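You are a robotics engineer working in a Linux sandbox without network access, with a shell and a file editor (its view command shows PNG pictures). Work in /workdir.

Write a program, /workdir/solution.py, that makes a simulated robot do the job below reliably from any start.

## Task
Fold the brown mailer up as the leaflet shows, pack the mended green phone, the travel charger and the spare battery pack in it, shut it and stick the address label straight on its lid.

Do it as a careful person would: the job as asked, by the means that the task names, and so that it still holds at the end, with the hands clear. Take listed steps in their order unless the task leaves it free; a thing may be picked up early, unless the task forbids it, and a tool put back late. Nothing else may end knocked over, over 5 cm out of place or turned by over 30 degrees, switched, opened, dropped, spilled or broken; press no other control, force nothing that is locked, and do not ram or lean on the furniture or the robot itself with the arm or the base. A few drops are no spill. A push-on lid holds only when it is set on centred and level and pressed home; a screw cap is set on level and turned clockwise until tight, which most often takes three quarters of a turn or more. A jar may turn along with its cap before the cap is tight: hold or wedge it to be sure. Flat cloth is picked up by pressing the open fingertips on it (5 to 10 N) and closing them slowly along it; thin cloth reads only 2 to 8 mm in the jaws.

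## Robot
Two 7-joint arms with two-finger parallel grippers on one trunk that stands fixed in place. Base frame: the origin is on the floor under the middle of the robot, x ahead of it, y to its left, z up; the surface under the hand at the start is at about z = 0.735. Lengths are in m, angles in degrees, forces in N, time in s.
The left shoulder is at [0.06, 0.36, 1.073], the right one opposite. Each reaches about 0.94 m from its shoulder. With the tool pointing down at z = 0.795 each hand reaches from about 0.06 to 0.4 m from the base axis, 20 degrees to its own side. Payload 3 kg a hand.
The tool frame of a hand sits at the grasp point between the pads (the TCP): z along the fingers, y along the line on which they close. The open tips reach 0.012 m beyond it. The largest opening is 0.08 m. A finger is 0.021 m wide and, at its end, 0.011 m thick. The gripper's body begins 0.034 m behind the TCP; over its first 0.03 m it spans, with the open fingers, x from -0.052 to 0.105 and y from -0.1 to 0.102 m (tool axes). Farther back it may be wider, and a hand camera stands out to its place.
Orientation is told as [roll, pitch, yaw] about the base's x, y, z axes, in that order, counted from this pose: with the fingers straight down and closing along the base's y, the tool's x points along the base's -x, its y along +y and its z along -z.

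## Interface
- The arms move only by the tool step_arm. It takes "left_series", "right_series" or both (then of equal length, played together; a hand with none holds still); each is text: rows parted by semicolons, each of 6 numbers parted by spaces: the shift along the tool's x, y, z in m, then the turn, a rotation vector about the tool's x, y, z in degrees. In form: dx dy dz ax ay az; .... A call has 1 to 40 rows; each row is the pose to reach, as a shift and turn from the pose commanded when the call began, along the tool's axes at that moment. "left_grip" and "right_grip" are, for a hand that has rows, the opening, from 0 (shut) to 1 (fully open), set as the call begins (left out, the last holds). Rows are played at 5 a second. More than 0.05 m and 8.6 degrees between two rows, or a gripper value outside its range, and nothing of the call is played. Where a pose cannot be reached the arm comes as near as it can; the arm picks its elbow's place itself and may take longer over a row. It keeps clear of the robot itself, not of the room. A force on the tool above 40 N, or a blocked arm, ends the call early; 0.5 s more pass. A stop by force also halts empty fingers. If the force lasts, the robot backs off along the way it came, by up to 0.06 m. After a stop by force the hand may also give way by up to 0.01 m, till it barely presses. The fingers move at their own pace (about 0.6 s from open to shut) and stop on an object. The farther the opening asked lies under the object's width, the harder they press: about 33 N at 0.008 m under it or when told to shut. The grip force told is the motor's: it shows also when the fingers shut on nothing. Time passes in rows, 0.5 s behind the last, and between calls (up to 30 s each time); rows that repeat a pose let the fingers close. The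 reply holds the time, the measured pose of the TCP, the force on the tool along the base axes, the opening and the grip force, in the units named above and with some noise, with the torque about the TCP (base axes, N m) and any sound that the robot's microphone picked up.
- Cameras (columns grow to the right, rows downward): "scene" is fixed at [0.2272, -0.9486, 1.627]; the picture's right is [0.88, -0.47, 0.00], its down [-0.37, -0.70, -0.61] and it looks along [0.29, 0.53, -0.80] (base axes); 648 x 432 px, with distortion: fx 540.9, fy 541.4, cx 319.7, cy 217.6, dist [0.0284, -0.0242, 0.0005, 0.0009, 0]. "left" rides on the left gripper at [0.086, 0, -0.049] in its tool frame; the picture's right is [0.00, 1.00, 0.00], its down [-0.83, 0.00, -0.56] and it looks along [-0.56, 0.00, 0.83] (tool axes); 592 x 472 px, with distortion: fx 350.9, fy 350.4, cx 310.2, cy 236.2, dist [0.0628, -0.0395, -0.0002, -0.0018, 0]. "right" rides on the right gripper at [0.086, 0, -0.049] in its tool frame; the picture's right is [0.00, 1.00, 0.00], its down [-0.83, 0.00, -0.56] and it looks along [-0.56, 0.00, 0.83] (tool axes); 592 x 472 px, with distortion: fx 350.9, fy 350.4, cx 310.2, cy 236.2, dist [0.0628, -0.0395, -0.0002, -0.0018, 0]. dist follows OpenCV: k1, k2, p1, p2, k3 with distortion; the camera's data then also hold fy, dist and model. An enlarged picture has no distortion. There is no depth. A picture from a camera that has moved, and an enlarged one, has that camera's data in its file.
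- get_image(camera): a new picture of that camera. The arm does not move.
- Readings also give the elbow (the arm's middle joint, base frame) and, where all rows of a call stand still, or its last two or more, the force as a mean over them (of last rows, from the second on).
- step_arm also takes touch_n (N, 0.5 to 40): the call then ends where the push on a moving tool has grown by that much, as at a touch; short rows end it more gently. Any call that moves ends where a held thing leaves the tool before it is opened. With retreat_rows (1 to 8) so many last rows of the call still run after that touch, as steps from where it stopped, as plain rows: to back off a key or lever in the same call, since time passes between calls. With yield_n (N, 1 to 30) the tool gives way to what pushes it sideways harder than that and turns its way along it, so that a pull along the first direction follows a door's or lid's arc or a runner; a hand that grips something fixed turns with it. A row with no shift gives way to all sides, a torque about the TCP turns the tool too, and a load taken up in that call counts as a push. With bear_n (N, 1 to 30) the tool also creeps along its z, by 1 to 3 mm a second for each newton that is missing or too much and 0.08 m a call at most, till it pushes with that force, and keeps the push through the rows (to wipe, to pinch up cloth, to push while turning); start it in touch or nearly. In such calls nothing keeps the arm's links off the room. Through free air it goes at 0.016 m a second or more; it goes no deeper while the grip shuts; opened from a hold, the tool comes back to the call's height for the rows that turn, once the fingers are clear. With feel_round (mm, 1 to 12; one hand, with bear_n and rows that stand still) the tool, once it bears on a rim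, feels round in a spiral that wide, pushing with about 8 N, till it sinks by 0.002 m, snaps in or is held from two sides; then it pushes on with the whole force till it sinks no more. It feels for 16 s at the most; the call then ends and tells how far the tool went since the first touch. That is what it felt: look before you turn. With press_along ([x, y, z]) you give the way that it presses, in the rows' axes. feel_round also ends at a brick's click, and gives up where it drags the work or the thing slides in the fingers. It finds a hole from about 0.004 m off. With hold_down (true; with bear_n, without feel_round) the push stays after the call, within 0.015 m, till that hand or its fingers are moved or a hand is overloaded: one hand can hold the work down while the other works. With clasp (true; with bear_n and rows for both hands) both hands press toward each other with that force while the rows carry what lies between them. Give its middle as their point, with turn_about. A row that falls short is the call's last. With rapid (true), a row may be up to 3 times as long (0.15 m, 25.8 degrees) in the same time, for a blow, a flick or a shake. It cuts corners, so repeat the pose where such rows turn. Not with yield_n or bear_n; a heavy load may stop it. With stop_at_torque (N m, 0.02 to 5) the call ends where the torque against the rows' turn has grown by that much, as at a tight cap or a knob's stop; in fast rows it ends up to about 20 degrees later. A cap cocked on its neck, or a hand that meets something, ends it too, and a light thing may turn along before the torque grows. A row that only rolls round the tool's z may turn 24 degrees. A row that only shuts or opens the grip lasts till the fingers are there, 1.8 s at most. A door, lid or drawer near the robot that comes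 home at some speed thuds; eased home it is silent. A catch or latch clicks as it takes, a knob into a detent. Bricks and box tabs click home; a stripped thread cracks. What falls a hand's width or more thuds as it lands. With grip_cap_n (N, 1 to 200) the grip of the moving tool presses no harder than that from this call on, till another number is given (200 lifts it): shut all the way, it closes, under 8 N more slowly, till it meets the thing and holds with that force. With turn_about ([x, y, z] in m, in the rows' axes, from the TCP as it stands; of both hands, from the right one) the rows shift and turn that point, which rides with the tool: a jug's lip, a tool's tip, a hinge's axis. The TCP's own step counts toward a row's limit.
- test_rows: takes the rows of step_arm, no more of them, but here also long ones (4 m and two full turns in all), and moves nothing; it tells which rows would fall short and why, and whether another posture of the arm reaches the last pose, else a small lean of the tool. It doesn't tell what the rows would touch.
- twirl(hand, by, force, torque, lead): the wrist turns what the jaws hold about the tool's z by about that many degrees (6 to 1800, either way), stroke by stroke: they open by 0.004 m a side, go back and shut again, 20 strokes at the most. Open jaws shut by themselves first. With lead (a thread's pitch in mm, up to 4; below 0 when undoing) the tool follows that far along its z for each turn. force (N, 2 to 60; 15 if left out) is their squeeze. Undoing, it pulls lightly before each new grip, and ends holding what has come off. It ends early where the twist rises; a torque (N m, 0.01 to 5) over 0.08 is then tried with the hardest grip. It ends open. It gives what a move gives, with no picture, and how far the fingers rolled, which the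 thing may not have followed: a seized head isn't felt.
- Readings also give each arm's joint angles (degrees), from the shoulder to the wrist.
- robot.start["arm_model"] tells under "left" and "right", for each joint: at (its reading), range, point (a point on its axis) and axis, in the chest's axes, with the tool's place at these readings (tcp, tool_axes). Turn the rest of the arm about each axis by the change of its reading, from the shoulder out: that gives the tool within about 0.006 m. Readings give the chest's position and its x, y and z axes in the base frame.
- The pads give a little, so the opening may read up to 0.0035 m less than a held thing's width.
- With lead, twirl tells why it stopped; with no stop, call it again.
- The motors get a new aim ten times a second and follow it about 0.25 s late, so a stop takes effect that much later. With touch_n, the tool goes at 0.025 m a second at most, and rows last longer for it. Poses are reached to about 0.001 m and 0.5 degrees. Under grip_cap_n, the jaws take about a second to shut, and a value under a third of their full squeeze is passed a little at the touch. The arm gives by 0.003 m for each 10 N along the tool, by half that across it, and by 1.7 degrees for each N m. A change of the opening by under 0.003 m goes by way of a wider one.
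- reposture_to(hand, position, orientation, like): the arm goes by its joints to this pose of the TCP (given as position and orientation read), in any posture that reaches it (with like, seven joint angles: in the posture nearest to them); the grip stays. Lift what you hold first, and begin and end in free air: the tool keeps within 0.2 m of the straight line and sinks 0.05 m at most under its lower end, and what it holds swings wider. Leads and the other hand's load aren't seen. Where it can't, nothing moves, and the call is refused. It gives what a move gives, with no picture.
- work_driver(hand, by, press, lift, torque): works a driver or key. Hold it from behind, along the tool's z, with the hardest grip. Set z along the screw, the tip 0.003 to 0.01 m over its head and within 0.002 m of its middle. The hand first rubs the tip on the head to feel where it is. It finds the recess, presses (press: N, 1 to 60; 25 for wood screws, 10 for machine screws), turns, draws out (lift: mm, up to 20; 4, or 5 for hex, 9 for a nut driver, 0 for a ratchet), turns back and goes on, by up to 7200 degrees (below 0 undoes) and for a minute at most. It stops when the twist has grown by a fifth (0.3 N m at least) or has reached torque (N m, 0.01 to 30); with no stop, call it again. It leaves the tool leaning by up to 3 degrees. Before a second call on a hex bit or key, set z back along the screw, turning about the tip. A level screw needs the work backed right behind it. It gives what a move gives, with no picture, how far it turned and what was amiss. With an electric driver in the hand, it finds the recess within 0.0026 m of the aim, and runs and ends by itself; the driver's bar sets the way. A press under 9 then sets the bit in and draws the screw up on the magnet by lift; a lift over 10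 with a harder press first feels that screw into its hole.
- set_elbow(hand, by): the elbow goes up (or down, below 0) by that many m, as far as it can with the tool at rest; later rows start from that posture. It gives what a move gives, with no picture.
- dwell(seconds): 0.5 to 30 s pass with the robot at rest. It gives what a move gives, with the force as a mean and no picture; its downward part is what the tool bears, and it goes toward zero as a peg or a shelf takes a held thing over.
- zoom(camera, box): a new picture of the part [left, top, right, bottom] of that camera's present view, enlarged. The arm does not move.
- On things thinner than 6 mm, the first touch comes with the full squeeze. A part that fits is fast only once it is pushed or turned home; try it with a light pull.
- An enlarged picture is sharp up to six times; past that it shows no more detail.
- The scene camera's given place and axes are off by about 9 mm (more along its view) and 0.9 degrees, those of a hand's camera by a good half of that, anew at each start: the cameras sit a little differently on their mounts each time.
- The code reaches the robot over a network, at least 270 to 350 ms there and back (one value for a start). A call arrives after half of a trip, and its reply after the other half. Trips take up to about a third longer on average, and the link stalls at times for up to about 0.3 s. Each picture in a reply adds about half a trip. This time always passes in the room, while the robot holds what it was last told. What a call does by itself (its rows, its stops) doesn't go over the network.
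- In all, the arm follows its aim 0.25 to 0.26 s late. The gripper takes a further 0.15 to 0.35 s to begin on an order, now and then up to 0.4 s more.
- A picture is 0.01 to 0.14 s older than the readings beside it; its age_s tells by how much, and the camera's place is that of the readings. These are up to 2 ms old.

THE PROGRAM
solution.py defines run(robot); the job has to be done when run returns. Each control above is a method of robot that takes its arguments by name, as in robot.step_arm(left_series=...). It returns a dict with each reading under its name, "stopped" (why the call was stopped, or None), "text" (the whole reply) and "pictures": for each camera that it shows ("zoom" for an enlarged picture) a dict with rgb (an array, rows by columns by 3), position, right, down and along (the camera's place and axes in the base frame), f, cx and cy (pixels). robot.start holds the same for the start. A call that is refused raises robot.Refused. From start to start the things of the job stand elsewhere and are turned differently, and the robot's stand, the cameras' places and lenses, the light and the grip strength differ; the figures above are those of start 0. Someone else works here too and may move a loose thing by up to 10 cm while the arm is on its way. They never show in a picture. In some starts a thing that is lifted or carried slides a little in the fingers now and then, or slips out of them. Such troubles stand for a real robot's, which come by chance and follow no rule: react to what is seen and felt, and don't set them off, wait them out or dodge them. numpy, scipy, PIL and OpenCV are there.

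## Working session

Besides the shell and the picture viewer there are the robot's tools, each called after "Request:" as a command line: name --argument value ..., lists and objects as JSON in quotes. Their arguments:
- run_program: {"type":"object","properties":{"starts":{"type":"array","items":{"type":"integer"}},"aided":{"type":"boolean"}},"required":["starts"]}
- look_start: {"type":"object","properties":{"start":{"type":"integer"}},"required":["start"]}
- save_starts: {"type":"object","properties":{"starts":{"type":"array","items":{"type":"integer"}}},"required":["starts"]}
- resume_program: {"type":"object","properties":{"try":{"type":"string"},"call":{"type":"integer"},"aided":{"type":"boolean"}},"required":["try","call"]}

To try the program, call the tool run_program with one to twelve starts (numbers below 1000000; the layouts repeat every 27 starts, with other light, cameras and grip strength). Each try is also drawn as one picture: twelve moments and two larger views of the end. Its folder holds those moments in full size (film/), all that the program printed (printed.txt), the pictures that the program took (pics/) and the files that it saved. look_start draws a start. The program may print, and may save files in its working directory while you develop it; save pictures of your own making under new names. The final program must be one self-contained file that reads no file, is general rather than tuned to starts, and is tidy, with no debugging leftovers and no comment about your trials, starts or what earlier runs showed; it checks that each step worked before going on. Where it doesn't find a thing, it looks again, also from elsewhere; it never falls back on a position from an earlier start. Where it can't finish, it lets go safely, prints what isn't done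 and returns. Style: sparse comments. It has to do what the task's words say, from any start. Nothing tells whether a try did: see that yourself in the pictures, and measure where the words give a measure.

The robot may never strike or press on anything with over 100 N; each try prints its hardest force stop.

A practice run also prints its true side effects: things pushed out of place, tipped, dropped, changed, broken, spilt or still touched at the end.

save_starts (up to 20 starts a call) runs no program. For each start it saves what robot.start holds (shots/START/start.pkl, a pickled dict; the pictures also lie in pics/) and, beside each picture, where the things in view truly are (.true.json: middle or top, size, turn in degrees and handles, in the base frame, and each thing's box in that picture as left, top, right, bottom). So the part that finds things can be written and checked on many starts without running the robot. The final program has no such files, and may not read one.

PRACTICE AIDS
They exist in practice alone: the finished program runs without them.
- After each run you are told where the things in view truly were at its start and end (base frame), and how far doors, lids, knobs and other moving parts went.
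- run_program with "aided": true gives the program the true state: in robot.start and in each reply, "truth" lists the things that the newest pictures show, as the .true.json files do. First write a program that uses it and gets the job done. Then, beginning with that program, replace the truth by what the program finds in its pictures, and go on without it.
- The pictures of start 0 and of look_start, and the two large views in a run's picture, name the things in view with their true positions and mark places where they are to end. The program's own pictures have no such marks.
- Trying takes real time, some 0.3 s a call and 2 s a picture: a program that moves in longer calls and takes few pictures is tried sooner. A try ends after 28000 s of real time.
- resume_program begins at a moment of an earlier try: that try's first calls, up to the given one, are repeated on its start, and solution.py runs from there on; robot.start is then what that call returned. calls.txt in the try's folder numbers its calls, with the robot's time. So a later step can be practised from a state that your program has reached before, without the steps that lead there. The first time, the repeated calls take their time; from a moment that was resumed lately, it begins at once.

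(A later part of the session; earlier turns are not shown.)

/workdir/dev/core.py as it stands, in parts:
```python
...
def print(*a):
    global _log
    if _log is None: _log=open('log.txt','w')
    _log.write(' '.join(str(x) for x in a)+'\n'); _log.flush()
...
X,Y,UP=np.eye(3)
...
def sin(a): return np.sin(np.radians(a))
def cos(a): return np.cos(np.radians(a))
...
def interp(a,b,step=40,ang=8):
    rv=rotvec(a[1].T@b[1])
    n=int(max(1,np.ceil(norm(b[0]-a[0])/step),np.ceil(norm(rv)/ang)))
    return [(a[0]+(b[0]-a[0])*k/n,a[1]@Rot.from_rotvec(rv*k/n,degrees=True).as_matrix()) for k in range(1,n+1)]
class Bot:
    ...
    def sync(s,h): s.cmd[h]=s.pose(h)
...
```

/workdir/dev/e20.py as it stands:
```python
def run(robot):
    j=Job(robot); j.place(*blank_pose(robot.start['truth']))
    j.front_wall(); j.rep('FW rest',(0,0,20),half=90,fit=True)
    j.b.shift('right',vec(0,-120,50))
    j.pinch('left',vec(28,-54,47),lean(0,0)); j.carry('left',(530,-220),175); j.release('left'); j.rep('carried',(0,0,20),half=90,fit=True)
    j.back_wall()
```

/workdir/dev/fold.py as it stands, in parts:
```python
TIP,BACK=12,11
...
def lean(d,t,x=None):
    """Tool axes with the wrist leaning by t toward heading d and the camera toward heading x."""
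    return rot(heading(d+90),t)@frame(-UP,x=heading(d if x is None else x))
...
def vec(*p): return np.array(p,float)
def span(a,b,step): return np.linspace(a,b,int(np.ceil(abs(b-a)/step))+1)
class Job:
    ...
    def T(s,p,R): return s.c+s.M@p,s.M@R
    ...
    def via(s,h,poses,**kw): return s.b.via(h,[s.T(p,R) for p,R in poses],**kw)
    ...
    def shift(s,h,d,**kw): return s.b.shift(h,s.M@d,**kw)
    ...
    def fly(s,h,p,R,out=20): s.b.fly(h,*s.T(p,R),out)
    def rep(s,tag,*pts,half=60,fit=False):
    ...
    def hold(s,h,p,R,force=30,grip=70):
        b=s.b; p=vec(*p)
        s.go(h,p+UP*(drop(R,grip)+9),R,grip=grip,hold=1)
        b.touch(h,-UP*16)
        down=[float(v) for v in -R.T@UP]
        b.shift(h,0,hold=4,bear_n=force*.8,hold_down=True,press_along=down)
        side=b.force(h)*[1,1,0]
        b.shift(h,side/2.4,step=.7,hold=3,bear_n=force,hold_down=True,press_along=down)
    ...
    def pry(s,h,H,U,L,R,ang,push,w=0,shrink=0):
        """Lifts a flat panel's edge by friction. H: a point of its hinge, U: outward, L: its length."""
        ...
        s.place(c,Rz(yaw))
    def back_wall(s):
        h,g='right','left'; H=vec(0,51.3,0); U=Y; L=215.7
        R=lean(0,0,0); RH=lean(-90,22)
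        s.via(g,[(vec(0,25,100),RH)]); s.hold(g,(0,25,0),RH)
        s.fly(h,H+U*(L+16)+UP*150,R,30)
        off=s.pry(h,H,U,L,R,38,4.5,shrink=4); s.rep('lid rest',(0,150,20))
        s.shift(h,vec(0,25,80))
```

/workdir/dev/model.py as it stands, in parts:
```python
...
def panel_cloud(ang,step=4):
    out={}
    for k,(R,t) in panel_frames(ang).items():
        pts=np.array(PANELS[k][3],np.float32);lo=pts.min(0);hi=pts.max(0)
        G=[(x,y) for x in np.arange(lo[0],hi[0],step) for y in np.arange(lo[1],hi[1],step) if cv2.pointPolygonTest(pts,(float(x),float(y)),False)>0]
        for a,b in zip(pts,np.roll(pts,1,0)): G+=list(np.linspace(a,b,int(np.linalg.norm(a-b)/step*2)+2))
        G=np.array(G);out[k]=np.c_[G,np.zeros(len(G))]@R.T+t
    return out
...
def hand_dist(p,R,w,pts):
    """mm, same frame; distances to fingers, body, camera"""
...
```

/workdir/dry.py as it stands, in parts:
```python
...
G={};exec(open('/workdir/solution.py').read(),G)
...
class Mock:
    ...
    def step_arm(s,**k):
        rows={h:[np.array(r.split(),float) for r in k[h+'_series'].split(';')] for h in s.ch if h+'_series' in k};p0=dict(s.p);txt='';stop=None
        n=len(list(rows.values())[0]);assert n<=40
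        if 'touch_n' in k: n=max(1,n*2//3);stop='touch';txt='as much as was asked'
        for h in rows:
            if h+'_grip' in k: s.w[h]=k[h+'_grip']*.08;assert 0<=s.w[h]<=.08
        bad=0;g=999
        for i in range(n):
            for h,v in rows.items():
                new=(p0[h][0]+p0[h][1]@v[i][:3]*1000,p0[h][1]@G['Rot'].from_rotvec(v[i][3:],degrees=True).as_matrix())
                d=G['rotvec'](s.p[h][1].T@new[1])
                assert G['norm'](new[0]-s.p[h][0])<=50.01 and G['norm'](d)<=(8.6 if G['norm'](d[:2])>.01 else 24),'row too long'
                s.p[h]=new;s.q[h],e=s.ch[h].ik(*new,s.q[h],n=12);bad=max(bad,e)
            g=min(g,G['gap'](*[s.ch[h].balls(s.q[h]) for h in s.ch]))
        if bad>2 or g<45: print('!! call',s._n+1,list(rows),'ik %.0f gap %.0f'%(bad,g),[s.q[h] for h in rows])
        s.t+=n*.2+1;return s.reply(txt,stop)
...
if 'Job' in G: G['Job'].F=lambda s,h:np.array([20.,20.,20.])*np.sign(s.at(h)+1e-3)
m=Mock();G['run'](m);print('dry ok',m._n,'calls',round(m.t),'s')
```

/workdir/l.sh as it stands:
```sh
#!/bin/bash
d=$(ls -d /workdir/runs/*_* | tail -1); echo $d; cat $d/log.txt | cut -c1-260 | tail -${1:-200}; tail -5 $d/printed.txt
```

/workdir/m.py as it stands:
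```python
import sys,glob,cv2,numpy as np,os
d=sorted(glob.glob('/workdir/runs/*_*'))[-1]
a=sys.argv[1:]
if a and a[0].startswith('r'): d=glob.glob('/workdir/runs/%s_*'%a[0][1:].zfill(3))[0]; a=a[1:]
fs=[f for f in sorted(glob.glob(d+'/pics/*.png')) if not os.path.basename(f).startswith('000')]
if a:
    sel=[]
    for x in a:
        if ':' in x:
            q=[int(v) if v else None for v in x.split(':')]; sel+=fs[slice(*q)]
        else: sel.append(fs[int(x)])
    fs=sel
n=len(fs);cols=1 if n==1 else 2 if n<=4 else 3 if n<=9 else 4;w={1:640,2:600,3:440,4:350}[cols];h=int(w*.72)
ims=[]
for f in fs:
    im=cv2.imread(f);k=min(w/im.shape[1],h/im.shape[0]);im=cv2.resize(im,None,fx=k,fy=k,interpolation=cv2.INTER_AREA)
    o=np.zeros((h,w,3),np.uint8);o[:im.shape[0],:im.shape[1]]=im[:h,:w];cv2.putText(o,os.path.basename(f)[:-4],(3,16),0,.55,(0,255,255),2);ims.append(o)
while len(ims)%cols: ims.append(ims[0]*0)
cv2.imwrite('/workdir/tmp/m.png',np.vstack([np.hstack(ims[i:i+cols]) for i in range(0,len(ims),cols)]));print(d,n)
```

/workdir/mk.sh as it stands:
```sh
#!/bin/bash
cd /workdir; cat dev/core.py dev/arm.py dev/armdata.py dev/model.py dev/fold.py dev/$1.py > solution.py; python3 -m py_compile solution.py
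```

View /workdir/tmp/leaf1.png

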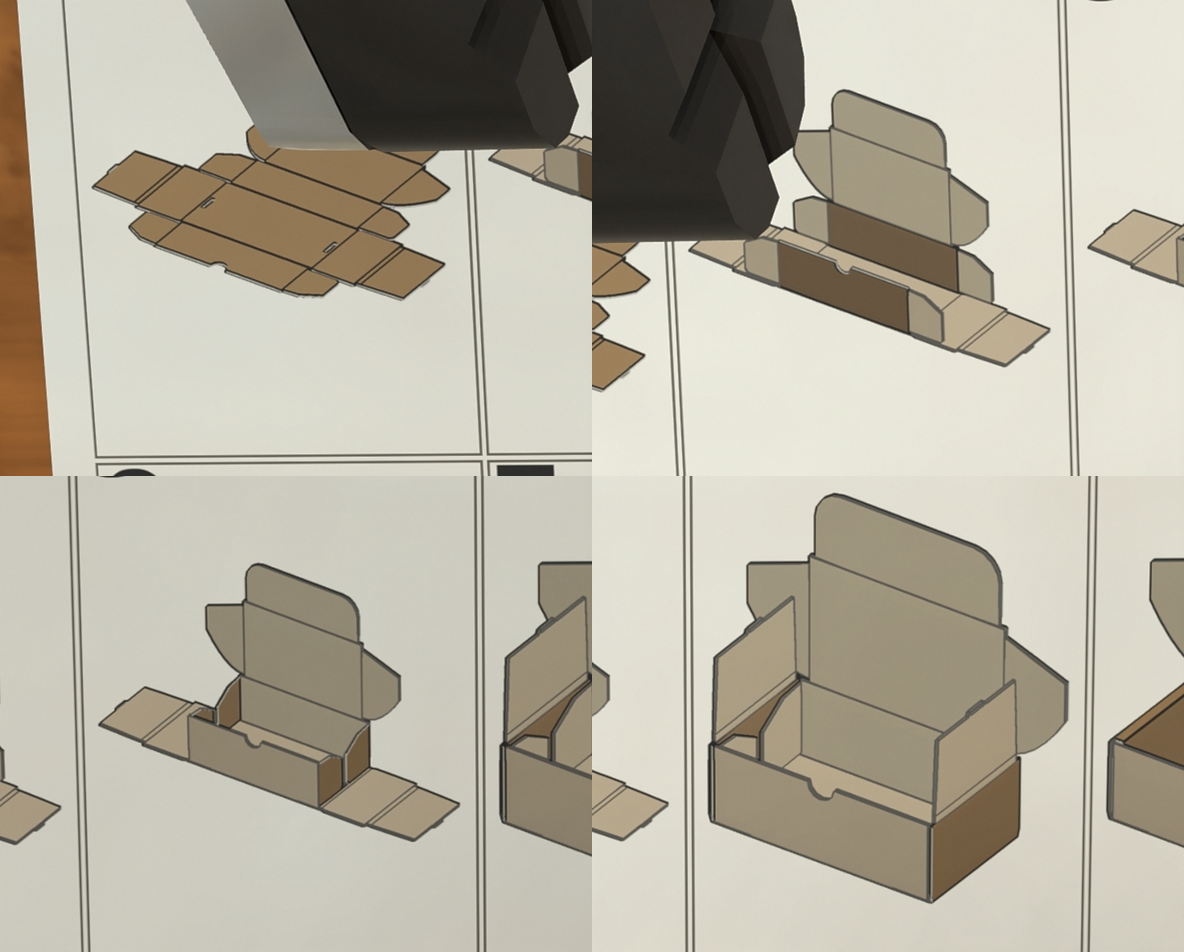

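View /workdir/tmp/leaf2.png

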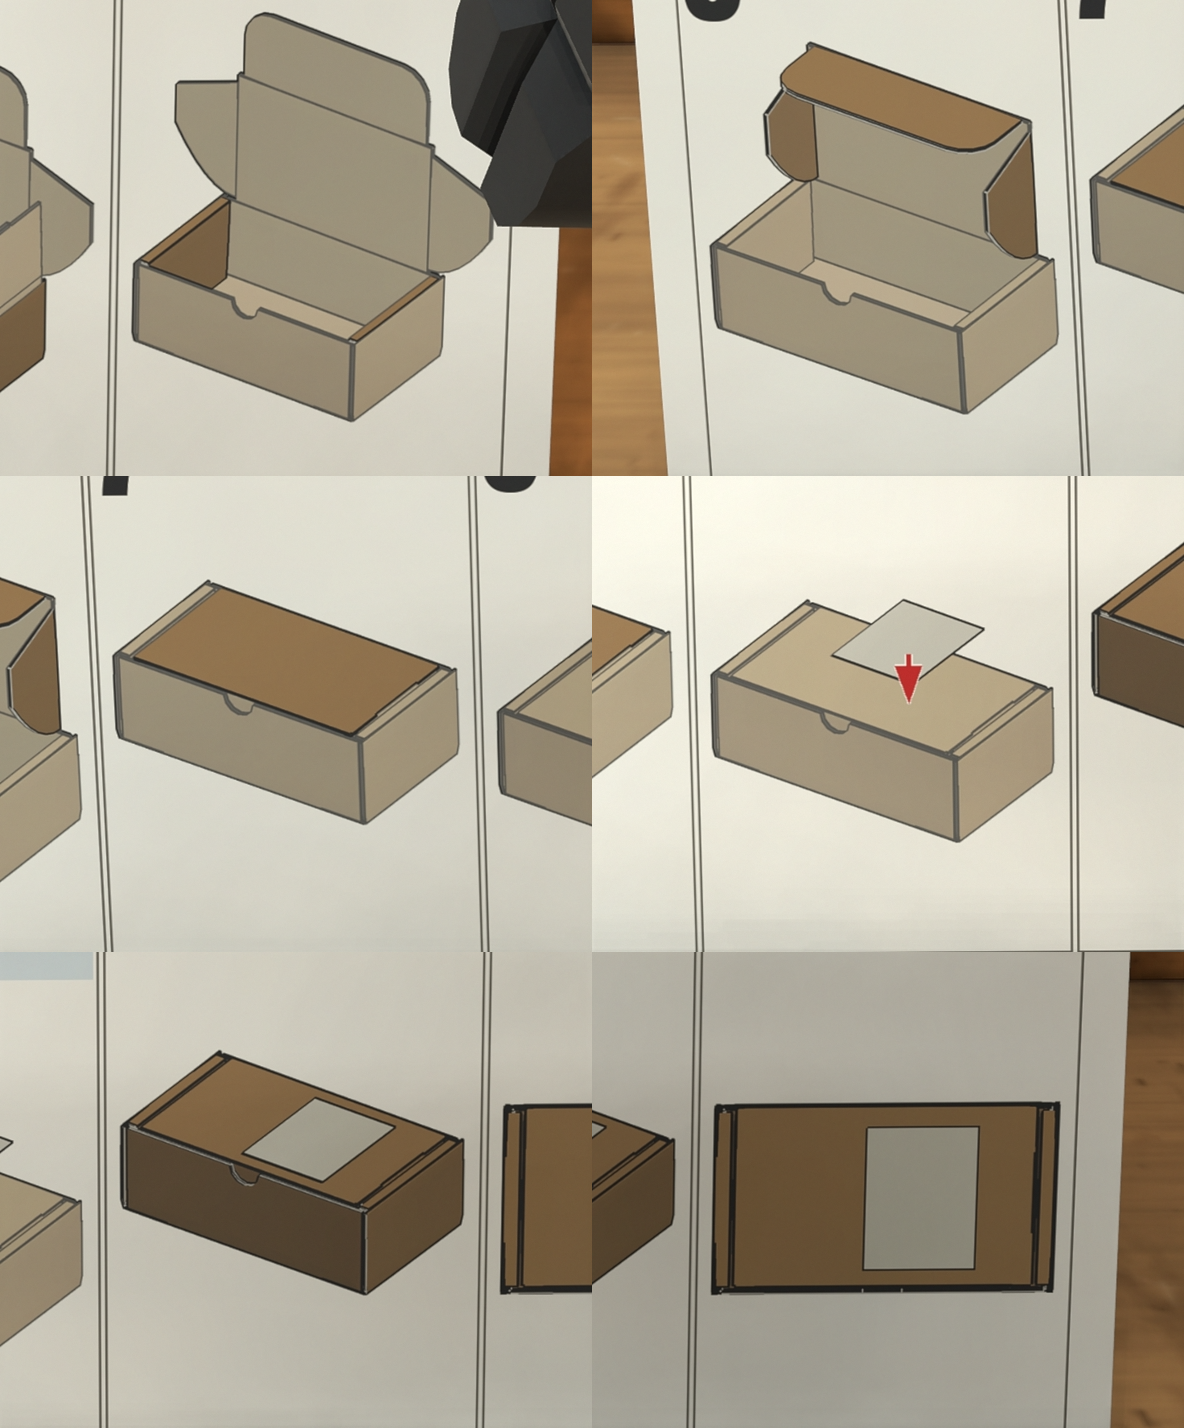

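View /workdir/shots/7/pics/000_scene.png

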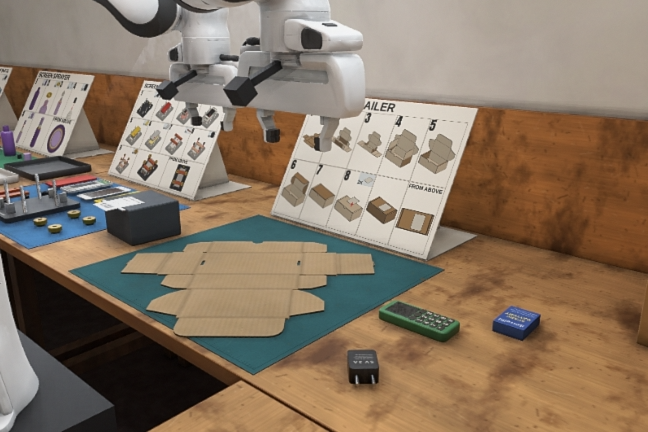

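```bash
cd /workdir && python3 - <<'E'
import re
s=open('dev/fold.py').read()
i=s.index('    def back_wall(s):')
s=s[:i]+'''    def back_wall(s):
        h,g='right','left'; H=vec(-15,51.3,0); U=Y; L=215.7
        R=lean(0,0,0); RH=lean(-25,30)
        s.via(g,[(vec(170,0,130),RH)]); s.hold(g,(170,0,0),RH,grip=60)
        s.fly(h,H+U*(L+16)+UP*150,R,30)
        off=s.pry(h,H,U,L,R,40,4.5,shrink=4); s.rep('lid rest',(0,150,20))
        s.shift(h,vec(0,20,10))
        def pose(a):
            t=np.interp(a,[10,25,45,77,90,105,150],[32,40,50,57,48,32,10]); R=lean(90,t)
            r=np.interp(a,[45,60,77,90,105,120,150],[L-15,L-25,165,120,56,50,48])
            along=U*cos(a)+UP*sin(a); out=U*sin(a)-UP*cos(a)
            corner=H+along*r+out*1.5
            if a<45: corner=H+along*L+R[:,2]*15+out*np.interp(a,[10,45],[0,3])
            return corner-R@vec(-10,0,TIP),R
        p,R=pose(9)
        s.via(h,[(p+U*25+UP*10,R),(p+U*25,R),(p,R)]+[pose(a) for a in span(10,77,3)]); s.rep('BW 77',(0,70,80))
        s.via(h,[pose(a) for a in span(78,105,2)]); s.rep('BW 105',(0,30,80))
        s.via(h,[pose(a) for a in span(108,138,3)])
        s.via(h,[pose(a) for a in span(140,165,2)],touch_n=18); s.rep('BW bent',(0,0,20))
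        s.b.sync(h)
        s.via(h,[pose(a) for a in span(135,105,10)]+[(pose(105)[0]+U*d,lean(90,32)) for d in(20,60)])
        s.rep('BW rest',(0,30,60),half=90)
'''
open('dev/fold.py','w').write(s)
d=open('dry.py').read()
d=d.replace("m=Mock();","if 'Job' in G: G['Job'].rep=lambda s,*a,**k:None\nm=Mock();")
d=d.replace("        if bad>2 or g<45:","        s.ming=min(s.ming,g)\n        if bad>2 or g<45:").replace("print('dry ok',","print('dry ok gap %.0f'%m.ming,")
open('dry.py','w').write(d)
E
for Y in 145 160 175; do sed -i "s/j.carry('left',([0-9,-]*),[0-9]*)/j.carry('left',(560,-240),$Y)/" dev/e20.py; ./mk.sh e20; echo $Y; python3 dry.py 7; done
```

```text
145
dry ok gap 54 47 calls 134 s
160
dry ok gap 54 47 calls 134 s
175
dry ok gap 54 47 calls 135 s
```

```bash
cd /workdir && sed -i "s/j.carry('left',([0-9,-]*),[0-9]*)/j.carry('left',(550,-240),160)/" dev/e20.py; ./mk.sh e20; python3 dry.py 7
```

```text
dry ok gap 54 47 calls 134 s
```

Request:
run_program --starts '[7]' --aided true

```text
start 7: the program ran to its end; ended at 146 s after 61 calls; force stops 0; side effects: pk box right roll is still touched; pk box right inner is still touched; picture: runs/051_start7/film.png
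truly, at the start (base frame, m): brown mailer middle [0.547, -0.282, 0.738], turned 132.0 degrees; mended green phone middle [0.558, -0.632, 0.743], turned 1.0 degrees; brown mailer inside top [0.544, -0.285, 0.74], turned 132.0 degrees; travel charger middle [0.399, -0.657, 0.745], turned 134.0 degrees; spare battery pack middle [0.644, -0.739, 0.743], turned 92.0 degrees; address label middle [0.466, 0.021, 0.81], turned -95.0 degrees; brown mailer right front ear middle [0.533, -0.145, 0.738], turned to -0.0 degrees (shut 90.0, open 0.0); label feeder middle [0.509, 0.017, 0.772], turned -95.0 degrees; brown mailer front wall middle [0.608, -0.228, 0.738], turned to 0.0 degrees (shut 90.0, open 0.0); brown mailer left lid wing middle [0.495, -0.468, 0.738], turned to 0.0 degrees (shut 90.0, open 0.0); brown mailer right outer wall middle [0.465, -0.189, 0.738], turned to -0.0 degrees (shut 90.0, open 0.0); brown mailer tuck flap middle [0.368, -0.441, 0.738], turned to -0.0 degrees (shut 90.0, open 0.0); brown mailer right wall top middle [0.442, -0.164, 0.738], turned to -0.0 degrees (shut 90.0, open 0.0); brown mailer lid middle [0.425, -0.39, 0.738], turned to -0.0 degrees (shut 90.0, open 0.0); brown mailer right inner wall middle [0.421, -0.139, 0.738], turned to -0.0 degrees (shut 90.0, open 0.0); brown mailer left back ear middle [0.561, -0.42, 0.738], turned to 0.0 degrees (shut 90.0, open 0.0)
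truly, at the end (base frame, m): brown mailer middle [0.55, -0.238, 0.739], turned 160.0 degrees; mended green phone middle [0.558, -0.632, 0.743], turned 1.0 degrees; brown mailer inside top [0.549, -0.242, 0.74], turned 160.0 degrees; travel charger middle [0.399, -0.657, 0.745], turned 134.0 degrees; spare battery pack middle [0.644, -0.739, 0.743], turned 92.0 degrees; address label middle [0.466, 0.021, 0.81], turned -95.0 degrees; brown mailer right wall top middle [0.402, -0.185, 0.738], turned to -0.6 degrees (shut 90.0, open 0.0); brown mailer right inner wall middle [0.371, -0.174, 0.738], turned to 0.7 degrees (shut 90.0, open 0.0); brown mailer right outer wall middle [0.434, -0.196, 0.738], turned to -0.0 degrees (shut 90.0, open 0.0); brown mailer back wall middle [0.531, -0.293, 0.768], turned to 77.0 degrees (shut 90.0, open 0.0); brown mailer lid middle [0.528, -0.301, 0.848], turned to 10.6 degrees (shut 90.0, open 0.0); brown mailer right back ear middle [0.425, -0.255, 0.767], turned to -0.8 degrees (shut 90.0, open 0.0); brown mailer right front ear middle [0.464, -0.146, 0.767], turned to -0.9 degrees (shut 90.0, open 0.0); brown mailer left lid wing middle [0.626, -0.336, 0.848], turned to 0.5 degrees (shut 90.0, open 0.0); brown mailer left back ear middle [0.637, -0.331, 0.767], turned to -0.8 degrees (shut 90.0, open 0.0); brown mailer right lid wing middle [0.429, -0.266, 0.848], turned to 0.1 degrees (shut 90.0, open 0.0)
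truly, parts that move: brown mailer right front ear turns from 90 (shut) to 0 (open) degrees: -0 at the start, -9.9 to -0 on the way, -0.9 at the end; brown mailer front wall turns from 90 (shut) to 0 (open) degrees: 0 at the start, 0 to 140.8 on the way, 78.5 at the end; brown mailer left lid wing turns from 90 (shut) to 0 (open) degrees: 0 at the start, 0 to 0.5 on the way, 0.5 at the end; brown mailer right outer wall turns from 90 (shut) to 0 (open) degrees: -0 at the start, -0 to 1.7 on the way, -0 at the end; brown mailer tuck flap turns from 90 (shut) to 0 (open) degrees: -0 at the start, -0 to 6.1 on the way, 1.4 at the end; brown mailer right wall top turns from 90 (shut) to 0 (open) degrees: -0 at the start, -0.6 to 0.6 on the way, -0.6 at the end; brown mailer lid turns from 90 (shut) to 0 (open) degrees: -0 at the start, -0 to 26.5 on the way, 10.6 at the end; brown mailer right inner wall turns from 90 (shut) to 0 (open) degrees: -0 at the start, -0 to 0.9 on the way, 0.7 at the end
```

```bash
cd /workdir && ./l.sh | cut -c1-200 && python3 m.py
```

```text
/workdir/runs/051_start7
#2 t=2 l [  55.1 -131.2  150.9] err [0.1 0.1 0.9] 0.3 F [-0.   0.6  0.9] w 80.0 g 201 
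   q [ 25.7  51.8  26.   71.4 -23.   61.8   5.3] [ 25.4  51.7  26.3  71.7 -23.2  61.6   5.2]
#3 t=5 r [-38.2  19.9 150.4] err [-0.2 -0.1  0.4] 0.2 F [ 0.6 -0.1 -0.5] w 79.9 g 64 
   q [-83.9  47.2  74.6 141.  -34.7  27.  -58. ] [-83.7  46.5  74.5 141.  -33.8  26.8 -58.7]
#4 t=7 r [-36.   22.3  26.4] err [2.  2.3 2.5] 0.1 F [-0.1 -0.4 -0.3] w 69.9 g 109 
#5 t=10 r [-38.7  19.3  16.9] err [-0.7 -0.7  9. ] 0.1 F [-0.  -0.6  0.6] w 69.9 g 116 touch
#6 t=12 r [-38.7  19.3  16.4] err [-0.7 -0.7 -0.5] 0.2 F [ 2.6  3.2 20.4] w 69.9 g 117 
#7 t=14 r [-38.7  19.3  16.4] err [-1.8 -2.1  0. ] 0.1 F [ 1.3 -2.  29.7] w 69.9 g 117 
#8 t=16 l [  57.2 -124.5   16.2] err [2.2 1.2 1.2] 0.2 F [-0.1  0.3 -1.2] w 0.0 g 62 
#9 t=18 l [  55.9 -124.1   10.6] err [0.9 1.6 7.6] 0.2 F [ 0.  -0.1  0.4] w 0.0 g 60 touch
#10 t=20 l [  54.7 -122.6   10.9] err [ -0.3 -10.9   0.3] 0.3 F [-0.9 -0.7 -0.6] w 0.0 g 58 touch
#11 t=22 l [  55.  -122.6   10.6] err [-0.  0.  0.] 0.2 F [-0.9 -1.1  0.3] w 0.0 g 58 
#12 t=24 l [  54.9 -122.1   10.7] err [-0.1 -3.5  0.1] 0.2 F [ 1.5 -6.7 -0.1] w 0.0 g 57 
#13 t=26 l [  55.4 -121.5   10.5] err [ 0.4 -5.1 -0.1] 0.3 F [  1.8 -10.2   0.8] w 0.0 g 58 
#14 t=31 l [  55.7 -105.3   52.3] err [ 0.7 -4.4  1.3] 0.3 F [ 2.6 -7.2  1.4] w 0.0 g 57 
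>> pried True FW=43 ([0.546, -0.283, 0.738], 132.0, 0)
#16 t=34 l [  54.9 -135.5   17.3] err [-0.1 -0.7 -0.1] 0.3 F [ 0.8 -0.8 -0.6] w 0.0 g 66 
#17 t=36 r [-37.2  20.8  31.8] err [  1.5   0.9 -11.6] 0.5 F [ 1.4 -0.4 -0.5] w 69.9 g 64 
#18 t=37 r [-44.7 154.1  23.8] err [ 0.3  4.1 -0.1] 0.2 F [0.3 0.2 0.8] w 69.9 g 177 
#19 t=40 r [-45.3 150.8  17.1] err [-0.3  0.8  9.2] 0.1 F [ 0.5 -0.2 -1.1] w 69.9 g 175 touch
#20 t=42 r [-45.1 150.4  16.5] err [-0.1  0.4 -0.6] 0.0 F [ 2.8  2.2 21.5] w 69.5 g 174 
#21 t=44 r [-45.1 150.4  16.4] err [-1.2 -0.5 -0.1] 0.1 F [ 1.3 -1.  30.4] w 69.5 g 175 
#22 t=51 l [ 55.  -29.5  51.5] err [ 0.  -1.5  3.1] 0.4 F [-0.2 -0.6  5. ] w 0.0 g 91 
#23 t=55 l [ 54.4 -22.9  43.8] err [-0.6 -8.6 17.4] 0.3 F [-1.1 -3.7  4.7] w 0.0 g 86 touch
>> FW bent FW=141 RFE=-10 ([0.546, -0.283, 0.739], 132.0, 0)
#25 t=58 l [ 54.1 -72.8  99.6] err [-0.9  1.1 -1.9] 0.2 F [ 0.1 -0.5  0.2] w 0.0 g 137 
#26 t=61 r [-43.5 152.1 117.1] err [  1.5   1.6 -11.3] 0.2 F [-0.   0.4  0.2] w 69.9 g 120 
>> FW rest FW=79 LFE=-1 RFE=-1 ([0.546, -0.283, 0.739], 132.0, 0)
#28 t=64 r [-133.9  232.5  167.5] err [-1.5  1.   0.4] 0.1 F [-0.5  0.2 -0.4] w 69.9 g 245 
#29 t=66 l [ 27.4 -51.4  43.1] err [-0.6  2.6 -3.9] 0.3 F [ 0.9  0.1 -0.7] w 40.2 g 225 
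#30 t=68 l [ 27.4 -51.5  43. ] err [-0.6  2.5 -4. ] 0.3 F [-0.1  0.  -0.1] w 2.7 g 224 
#31 t=71 l [ 78.5 -64.7  44.6] err [-0.9  0.9 -2.4] 0.3 F [-0.8 -0.8 -0.5] w 2.7 g 253 
#32 t=73 l [ 27.5 -52.9  44.5] err [-0.5  1.1 -2.5] 0.3 F [-0.1 -0.1  0. ] w 39.9 g 254 
#33 t=74 l [ 30.2 -52.3  90.9] err [ 2.2  1.7 -1.1] 0.2 F [-0.1  0.1  0.3] w 39.9 g 238 
>> carried FW=79 LFE=-1 RFE=-1 ([0.55, -0.239, 0.739], 160.0, 0)
#35 t=77 l [172.2   0.7 128.6] err [ 2.2  0.7 -1.4] 0.1 F [ 0.3  1.3 -0.8] w 39.9 g 288 
#36 t=79 l [170.4   1.4  23.1] err [ 0.4  1.4 -0.8] 0.1 F [-0.  -0.2  0.7] w 59.5 g 313 
#37 t=81 l [171.1   0.5  17.2] err [1.1 0.5 9.3] 0.1 F [-0.  -0.5  0.9] w 59.5 g 315 touch
#38 t=83 l [171.1   0.5  16.7] err [ 1.1  0.5 -0.5] 0.2 F [ 4.2 -4.1 20.2] w 59.5 g 316 
#39 t=85 l [170.9   0.6  16.5] err [-0.9  2.3 -0.2] 0.5 F [ 0.9 -3.2 30.3] w 59.5 g 316 
#40 t=89 r [-14.7 283.2 150.8] err [0.3 0.2 0.8] 0.2 F [ 0.6 -0.2 -0.5] w 69.9 g 250 
   q [-111.4   30.    86.1  146.7  -48.1   42.    33.8] [-111.3   28.5   86.   146.8  -46.3   41.2   32.4]
#41 t=91 r [-14.  281.2  14. ] err [ 1.   0.2 -1. ] 0.3 F [ 0.3  1.3 -1. ] w 0.2 g 220 
#42 t=93 r [-14.4 280.7  10.6] err [ 0.6 -0.3  7.6] 0.2 F [-0.5 -0.4 -0.8] w 0.2 g 219 touch
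#43 t=95 r [-15.5 280.4  10.6] err [-0.5 13.4  0. ] 0.2 F [-1.3 -0.4  2.3] w 0.2 g 219 touch
#44 t=96 r [-15.4 280.5  10.6] err [-0.4  0.1  0. ] 0.2 F [-1.9  0.5  2. ] w 0.2 g 219 
#45 t=98 r [-14.6 277.9  10.6] err [ 0.4 -0.5  0. ] 0.2 F [0.6 0.3 1. ] w 0.2 g 216 
#46 t=100 r [-14.8 277.4  10.4] err [ 0.2  1.1 -0.2] 0.3 F [1.2 2.7 2.1] w 0.2 g 216 
#47 t=102 r [-14.7 277.2  10.5] err [ 0.3  1.8 -0.1] 0.4 F [-0.3  5.2  2.5] w 0.2 g 216 
#48 t=110 r [-14.8 257.9  93.6] err [ 0.2  2.  -1. ] 0.4 F [-1.6  5.4  1.3] w 0.2 g 214 
#49 t=117 r [-14.4 221.5 146.2] err [ 0.6 -0.4 -0.5] 0.3 F [-1.1  2.8  1. ] w 0.2 g 210 
>> pried True FW=79 L=26 TF=6 ([0.55, -0.238, 0.739], 160.0, 0)
#51 t=122 r [-14.  291.8  26.5] err [ 1.4  0.1 -1.5] 0.4 F [-0.2 -1.3 -0.3] w 0.2 g 227 
>> lid rest FW=79 L=7 ([0.55, -0.238, 0.739], 160.0, 0)
#53 t=123 r [-13.8 311.8  38.4] err [1.5 0.1 0.4] 0.2 F [-0.3  0.8 -0.1] w 0.2 g 243 
#54 t=132 r [-14.9 105.1 158.7] err [ 0.1 -0.3  0.1] 0.1 F [ 0.   1.4 -0.4] w 0.2 g 160 
>> BW 77 BW=62 L=23 ROW=2 TF=1 ([0.55, -0.238, 0.745], 160.0, 3)
#56 t=136 r [-14.8  54.4  59.2] err [ 0.2  1.3 -0.2] 0.3 F [-1.2  2.2  1.1] w 0.2 g 84 
>> BW 105 BW=104 L=10 ([0.55, -0.238, 0.739], 160.0, 0)
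#58 t=140 r [-14.6  30.3  43.2] err [0.4 1.4 0.6] 0.3 F [2.2 2.3 3.9] w 0.2 g 62 
#59 t=142 r [-14.7  26.5  41.5] err [ 0.3  9.2 17.5] 0.6 F [0.8 3.9 4.9] w 0.2 g 58 touch
>> BW bent BW=141 FW=78 L=11 LBE=-10 RBE=-10 ([0.55, -0.238, 0.738], 160.0, 0)
#61 t=145 r [-15.3 114.4  58.6] err [-0.3  1.3 -0.8] 0.5 F [0.4 1.1 0. ] w 0.2 g 127 
>> BW rest BW=77 L=11 ([0.55, -0.238, 0.739], 160.0, 0)
/workdir/runs/051_start7 10
```

```bash
cd /workdir && cat tmp/lib.py | head -20; cat > tmp/ear.py <<'E'
import sys,os; os.chdir('/workdir/tmp')
exec(''.join(open('/workdir/dev/%s.py'%n).read() for n in('core','arm','armdata','model','fold')))
import builtins; print=builtins.print
def against(P,n,R,w=0): return P-R[:,2]*TIP+n*(9*abs(n@R[:,0])+(w/2+10)*abs(n@R[:,1]))
def clear(p,R,ang,skip,w=0):
    C=panel_cloud(ang,5); pts=np.vstack([v for k,v in C.items() if k!=skip]); 
    f,b,c=hand_dist(p,R,w,pts); f2,b2,c2=hand_dist(p,R,w,C[skip])
    cam=(p+R@vec(105,0,-57))[2]-4
    return f,min(b,b2),min(c,c2),cam,f2
for e in (0,20,40,60,80,100,120,140,165):
    ang=dict(FW=87,BW=86,L=6,TF=20,RBE=e); C=panel_cloud(ang,5); pts=np.vstack(list(C.values()))
    a=vec(cos(e),-sin(e),0); n=vec(sin(e),cos(e),0)
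    res=[]
    for d in range(-110,60,10):
        for t in (20,30,40,50):
            for x in (d,d+180):
                R=lean(d,t,x); p=against(vec(90,52.5,20)+a*37+n*1.5,n,R)
                f,b,c=hand_dist(p,R,0,pts); cam=(p+R@vec(105,0,-57))[2]-4
                res.append((min(b,c,cam,f+12),d,t,x-d,round(f,1)))
    res.sort(reverse=True); print(e,[(round(r[0]),)+r[1:] for r in res[:7]])
E
python3 tmp/ear.py
```

```text
import pickle,sys
exec(open('/workdir/dev/core.py').read().replace("def print(*a):","def _p(*a):"))
for f in('arm','armdata','model'): exec(open('/workdir/dev/%s.py'%f).read())
CH={h:Chain(ARM[h],np.array([0,0,1.073])) for h in HANDS}
0 [(3, -10, 30, 180, np.float64(-5.7)), (2, -20, 40, 180, np.float64(-4.5)), (2, -20, 30, 180, np.float64(-5.2)), (1, 50, 40, 0, np.float64(0.9)), (1, 40, 40, 0, np.float64(0.2)), (1, -10, 40, 180, np.float64(-4.3)), (1, 30, 40, 0, np.float64(1.1))]
20 [(-1, -20, 40, 0, np.float64(-2.8)), (-1, -10, 40, 0, np.float64(-0.3)), (-1, 0, 40, 0, np.float64(0.5)), (-2, 10, 40, 0, np.float64(1.0)), (-2, 20, 40, 0, np.float64(0.4)), (-2, -70, 40, 0, np.float64(-5.4)), (-2, -80, 40, 0, np.float64(-3.7))]
40 [(4, 20, 40, 180, np.float64(1.2)), (3, 10, 40, 180, np.float64(1.0)), (3, 10, 30, 180, np.float64(-0.3)), (2, 30, 40, 180, np.float64(0.6)), (1, -90, 40, 0, np.float64(-5.2)), (1, -100, 40, 0, np.float64(-3.8)), (1, 30, 50, 180, np.float64(0.6))]
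60 [(13, 0, 50, 180, np.float64(0.8)), (13, 10, 50, 180, np.float64(0.8)), (13, 20, 50, 180, np.float64(0.9)), (11, 0, 40, 180, np.float64(1.1)), (9, 30, 50, 180, np.float64(0.9)), (7, -90, 30, 0, np.float64(-4.6)), (7, -10, 50, 180, np.float64(2.0))]
80 [(7, -90, 30, 0, np.float64(-5.0)), (7, 0, 50, 180, np.float64(0.8)), (6, -110, 30, 0, np.float64(-5.0)), (6, 10, 50, 180, np.float64(0.8)), (6, -100, 30, 0, np.float64(-5.7)), (5, -90, 20, 0, np.float64(-5.1)), (3, 20, 50, 180, np.float64(2.0))]
100 [(10, -90, 20, 0, np.float64(-1.8)), (8, -80, 20, 0, np.float64(0.4)), (7, -90, 30, 0, np.float64(-0.4)), (7, -100, 20, 0, np.float64(-4.0)), (6, -100, 30, 0, np.float64(-3.5)), (4, -110, 30, 0, np.float64(-4.4)), (2, -80, 30, 0, np.float64(0.5))]
120 [(10, -90, 20, 0, np.float64(0.4)), (8, -80, 20, 0, np.float64(1.5)), (8, -100, 20, 0, np.float64(0.7)), (7, -90, 30, 0, np.float64(0.4)), (5, -100, 30, 0, np.float64(0.7)), (2, -110, 30, 0, np.float64(0.1)), (2, -80, 30, 0, np.float64(1.2))]
140 [(11, -90, 30, 0, np.float64(0.2)), (6, -90, 20, 0, np.float64(0.4)), (5, -100, 30, 0, np.float64(1.4)), (4, -100, 20, 0, np.float64(1.7)), (3, -80, 20, 0, np.float64(1.7)), (2, -80, 30, 0, np.float64(1.4)), (2, -110, 30, 0, np.float64(0.1))]
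165 [(4, -90, 30, 0, np.float64(1.0)), (2, -100, 30, 0, np.float64(1.3)), (1, -90, 40, 0, np.float64(1.0)), (1, -100, 40, 0, np.float64(1.9)), (0, -80, 30, 0, np.float64(0.8)), (-1, -70, 30, 0, np.float64(1.4)), (-2, -110, 30, 0, np.float64(1.2))]
```

```bash
cd /workdir && cat > tmp/ear.py <<'E'
exec(open('/workdir/tmp/lib.py').read()); exec(open('/workdir/dev/fold.py').read())
import itertools
def against(P,n,R,w=0): return P-R[:,2]*TIP+n*(9*abs(n@R[:,0])+(w/2+10)*abs(n@R[:,1]))
def table(p,R): return min((p+R@vec(*q))[2] for q in[(105,0,-57),(-52,0,-40),(-52,0,-77),(-21,102,-34),(-21,-102,-34),(21,102,-34),(21,-102,-34)])-2
def scan(es,opts):
    C={e:np.vstack([v for L in(0,) for v in panel_cloud(dict(FW=86,BW=85,L=4,TF=20,RBE=e),5).values()]) for e in es}
    res=[]
    for d,t,x,z,r in opts:
        R=lean(d,t,d+x); row=[]
        for e in es:
            a=vec(cos(e),-sin(e),0); n=vec(sin(e),cos(e),0)
            p=against(vec(90,51.3+z*.09,z)+a*r+n*1.5,n,R); f,b,c=hand_dist(p,R,0,C[e]); row.append((b,c,table(p,R)))
        res.append((np.min(row),(d,t,x,z,r),np.round(row).astype(int).T.tolist()))
    res.sort(key=lambda v:-v[0])
    for r in res[:6]: print(round(r[0]),*r[1:])
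scan((-10,0,20,40,60,80,95),itertools.product((-10,0,10),(50,55,60,65),(180,),(22,28,34),(36,41)))
print()
scan((45,60,80,100,120,140,155,165),itertools.product((-80,-90,-100),(25,30,35),(0,),(22,27,32),(32,38)))
E
python3 tmp/ear.py
```

```text
7 (10, 65, 180, 34, 41) [[22, 17, 9, 9, 9, 9, 9], [10, 11, 10, 10, 19, 24, 26], [7, 7, 7, 7, 7, 7, 7]]
6 (10, 65, 180, 34, 36) [[21, 16, 9, 9, 9, 9, 9], [8, 8, 8, 6, 14, 20, 21], [7, 7, 7, 7, 7, 7, 7]]
4 (0, 60, 180, 34, 41) [[17, 15, 15, 15, 15, 14, 4], [5, 6, 7, 9, 21, 30, 32], [13, 13, 13, 13, 13, 13, 13]]
4 (10, 60, 180, 34, 36) [[25, 21, 15, 15, 15, 10, 4], [4, 4, 4, 4, 14, 21, 23], [13, 13, 13, 13, 13, 13, 13]]
3 (0, 60, 180, 34, 36) [[17, 15, 15, 15, 15, 13, 4], [3, 4, 4, 6, 17, 25, 27], [13, 13, 13, 13, 13, 13, 13]]
3 (10, 60, 180, 34, 41) [[26, 21, 15, 15, 15, 10, 3], [6, 6, 6, 8, 18, 26, 28], [13, 13, 13, 13, 13, 13, 13]]

8 (-90, 35, 0, 32, 38) [[8, 16, 13, 10, 10, 13, 18, 11], [9, 17, 27, 31, 31, 26, 19, 12], [26, 26, 26, 26, 26, 26, 26, 26]]
6 (-80, 35, 0, 32, 38) [[6, 9, 8, 7, 6, 8, 9, 7], [8, 16, 23, 28, 28, 22, 14, 7], [26, 26, 26, 26, 26, 26, 26, 26]]
6 (-90, 35, 0, 27, 38) [[8, 17, 10, 6, 6, 10, 16, 12], [9, 18, 26, 29, 29, 25, 18, 12], [21, 21, 21, 21, 21, 21, 21, 21]]
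5 (-100, 35, 0, 32, 38) [[5, 14, 14, 10, 9, 10, 13, 10], [5, 14, 23, 27, 27, 23, 16, 10], [26, 26, 26, 26, 26, 26, 26, 26]]
4 (-100, 35, 0, 27, 38) [[6, 14, 10, 6, 4, 6, 9, 10], [6, 15, 23, 27, 27, 23, 16, 10], [21, 21, 21, 21, 21, 21, 21, 21]]
4 (-90, 35, 0, 22, 32) [[4, 12, 11, 8, 7, 10, 15, 10], [5, 12, 19, 22, 23, 20, 14, 9], [16, 16, 16, 16, 16, 16, 16, 16]]
```

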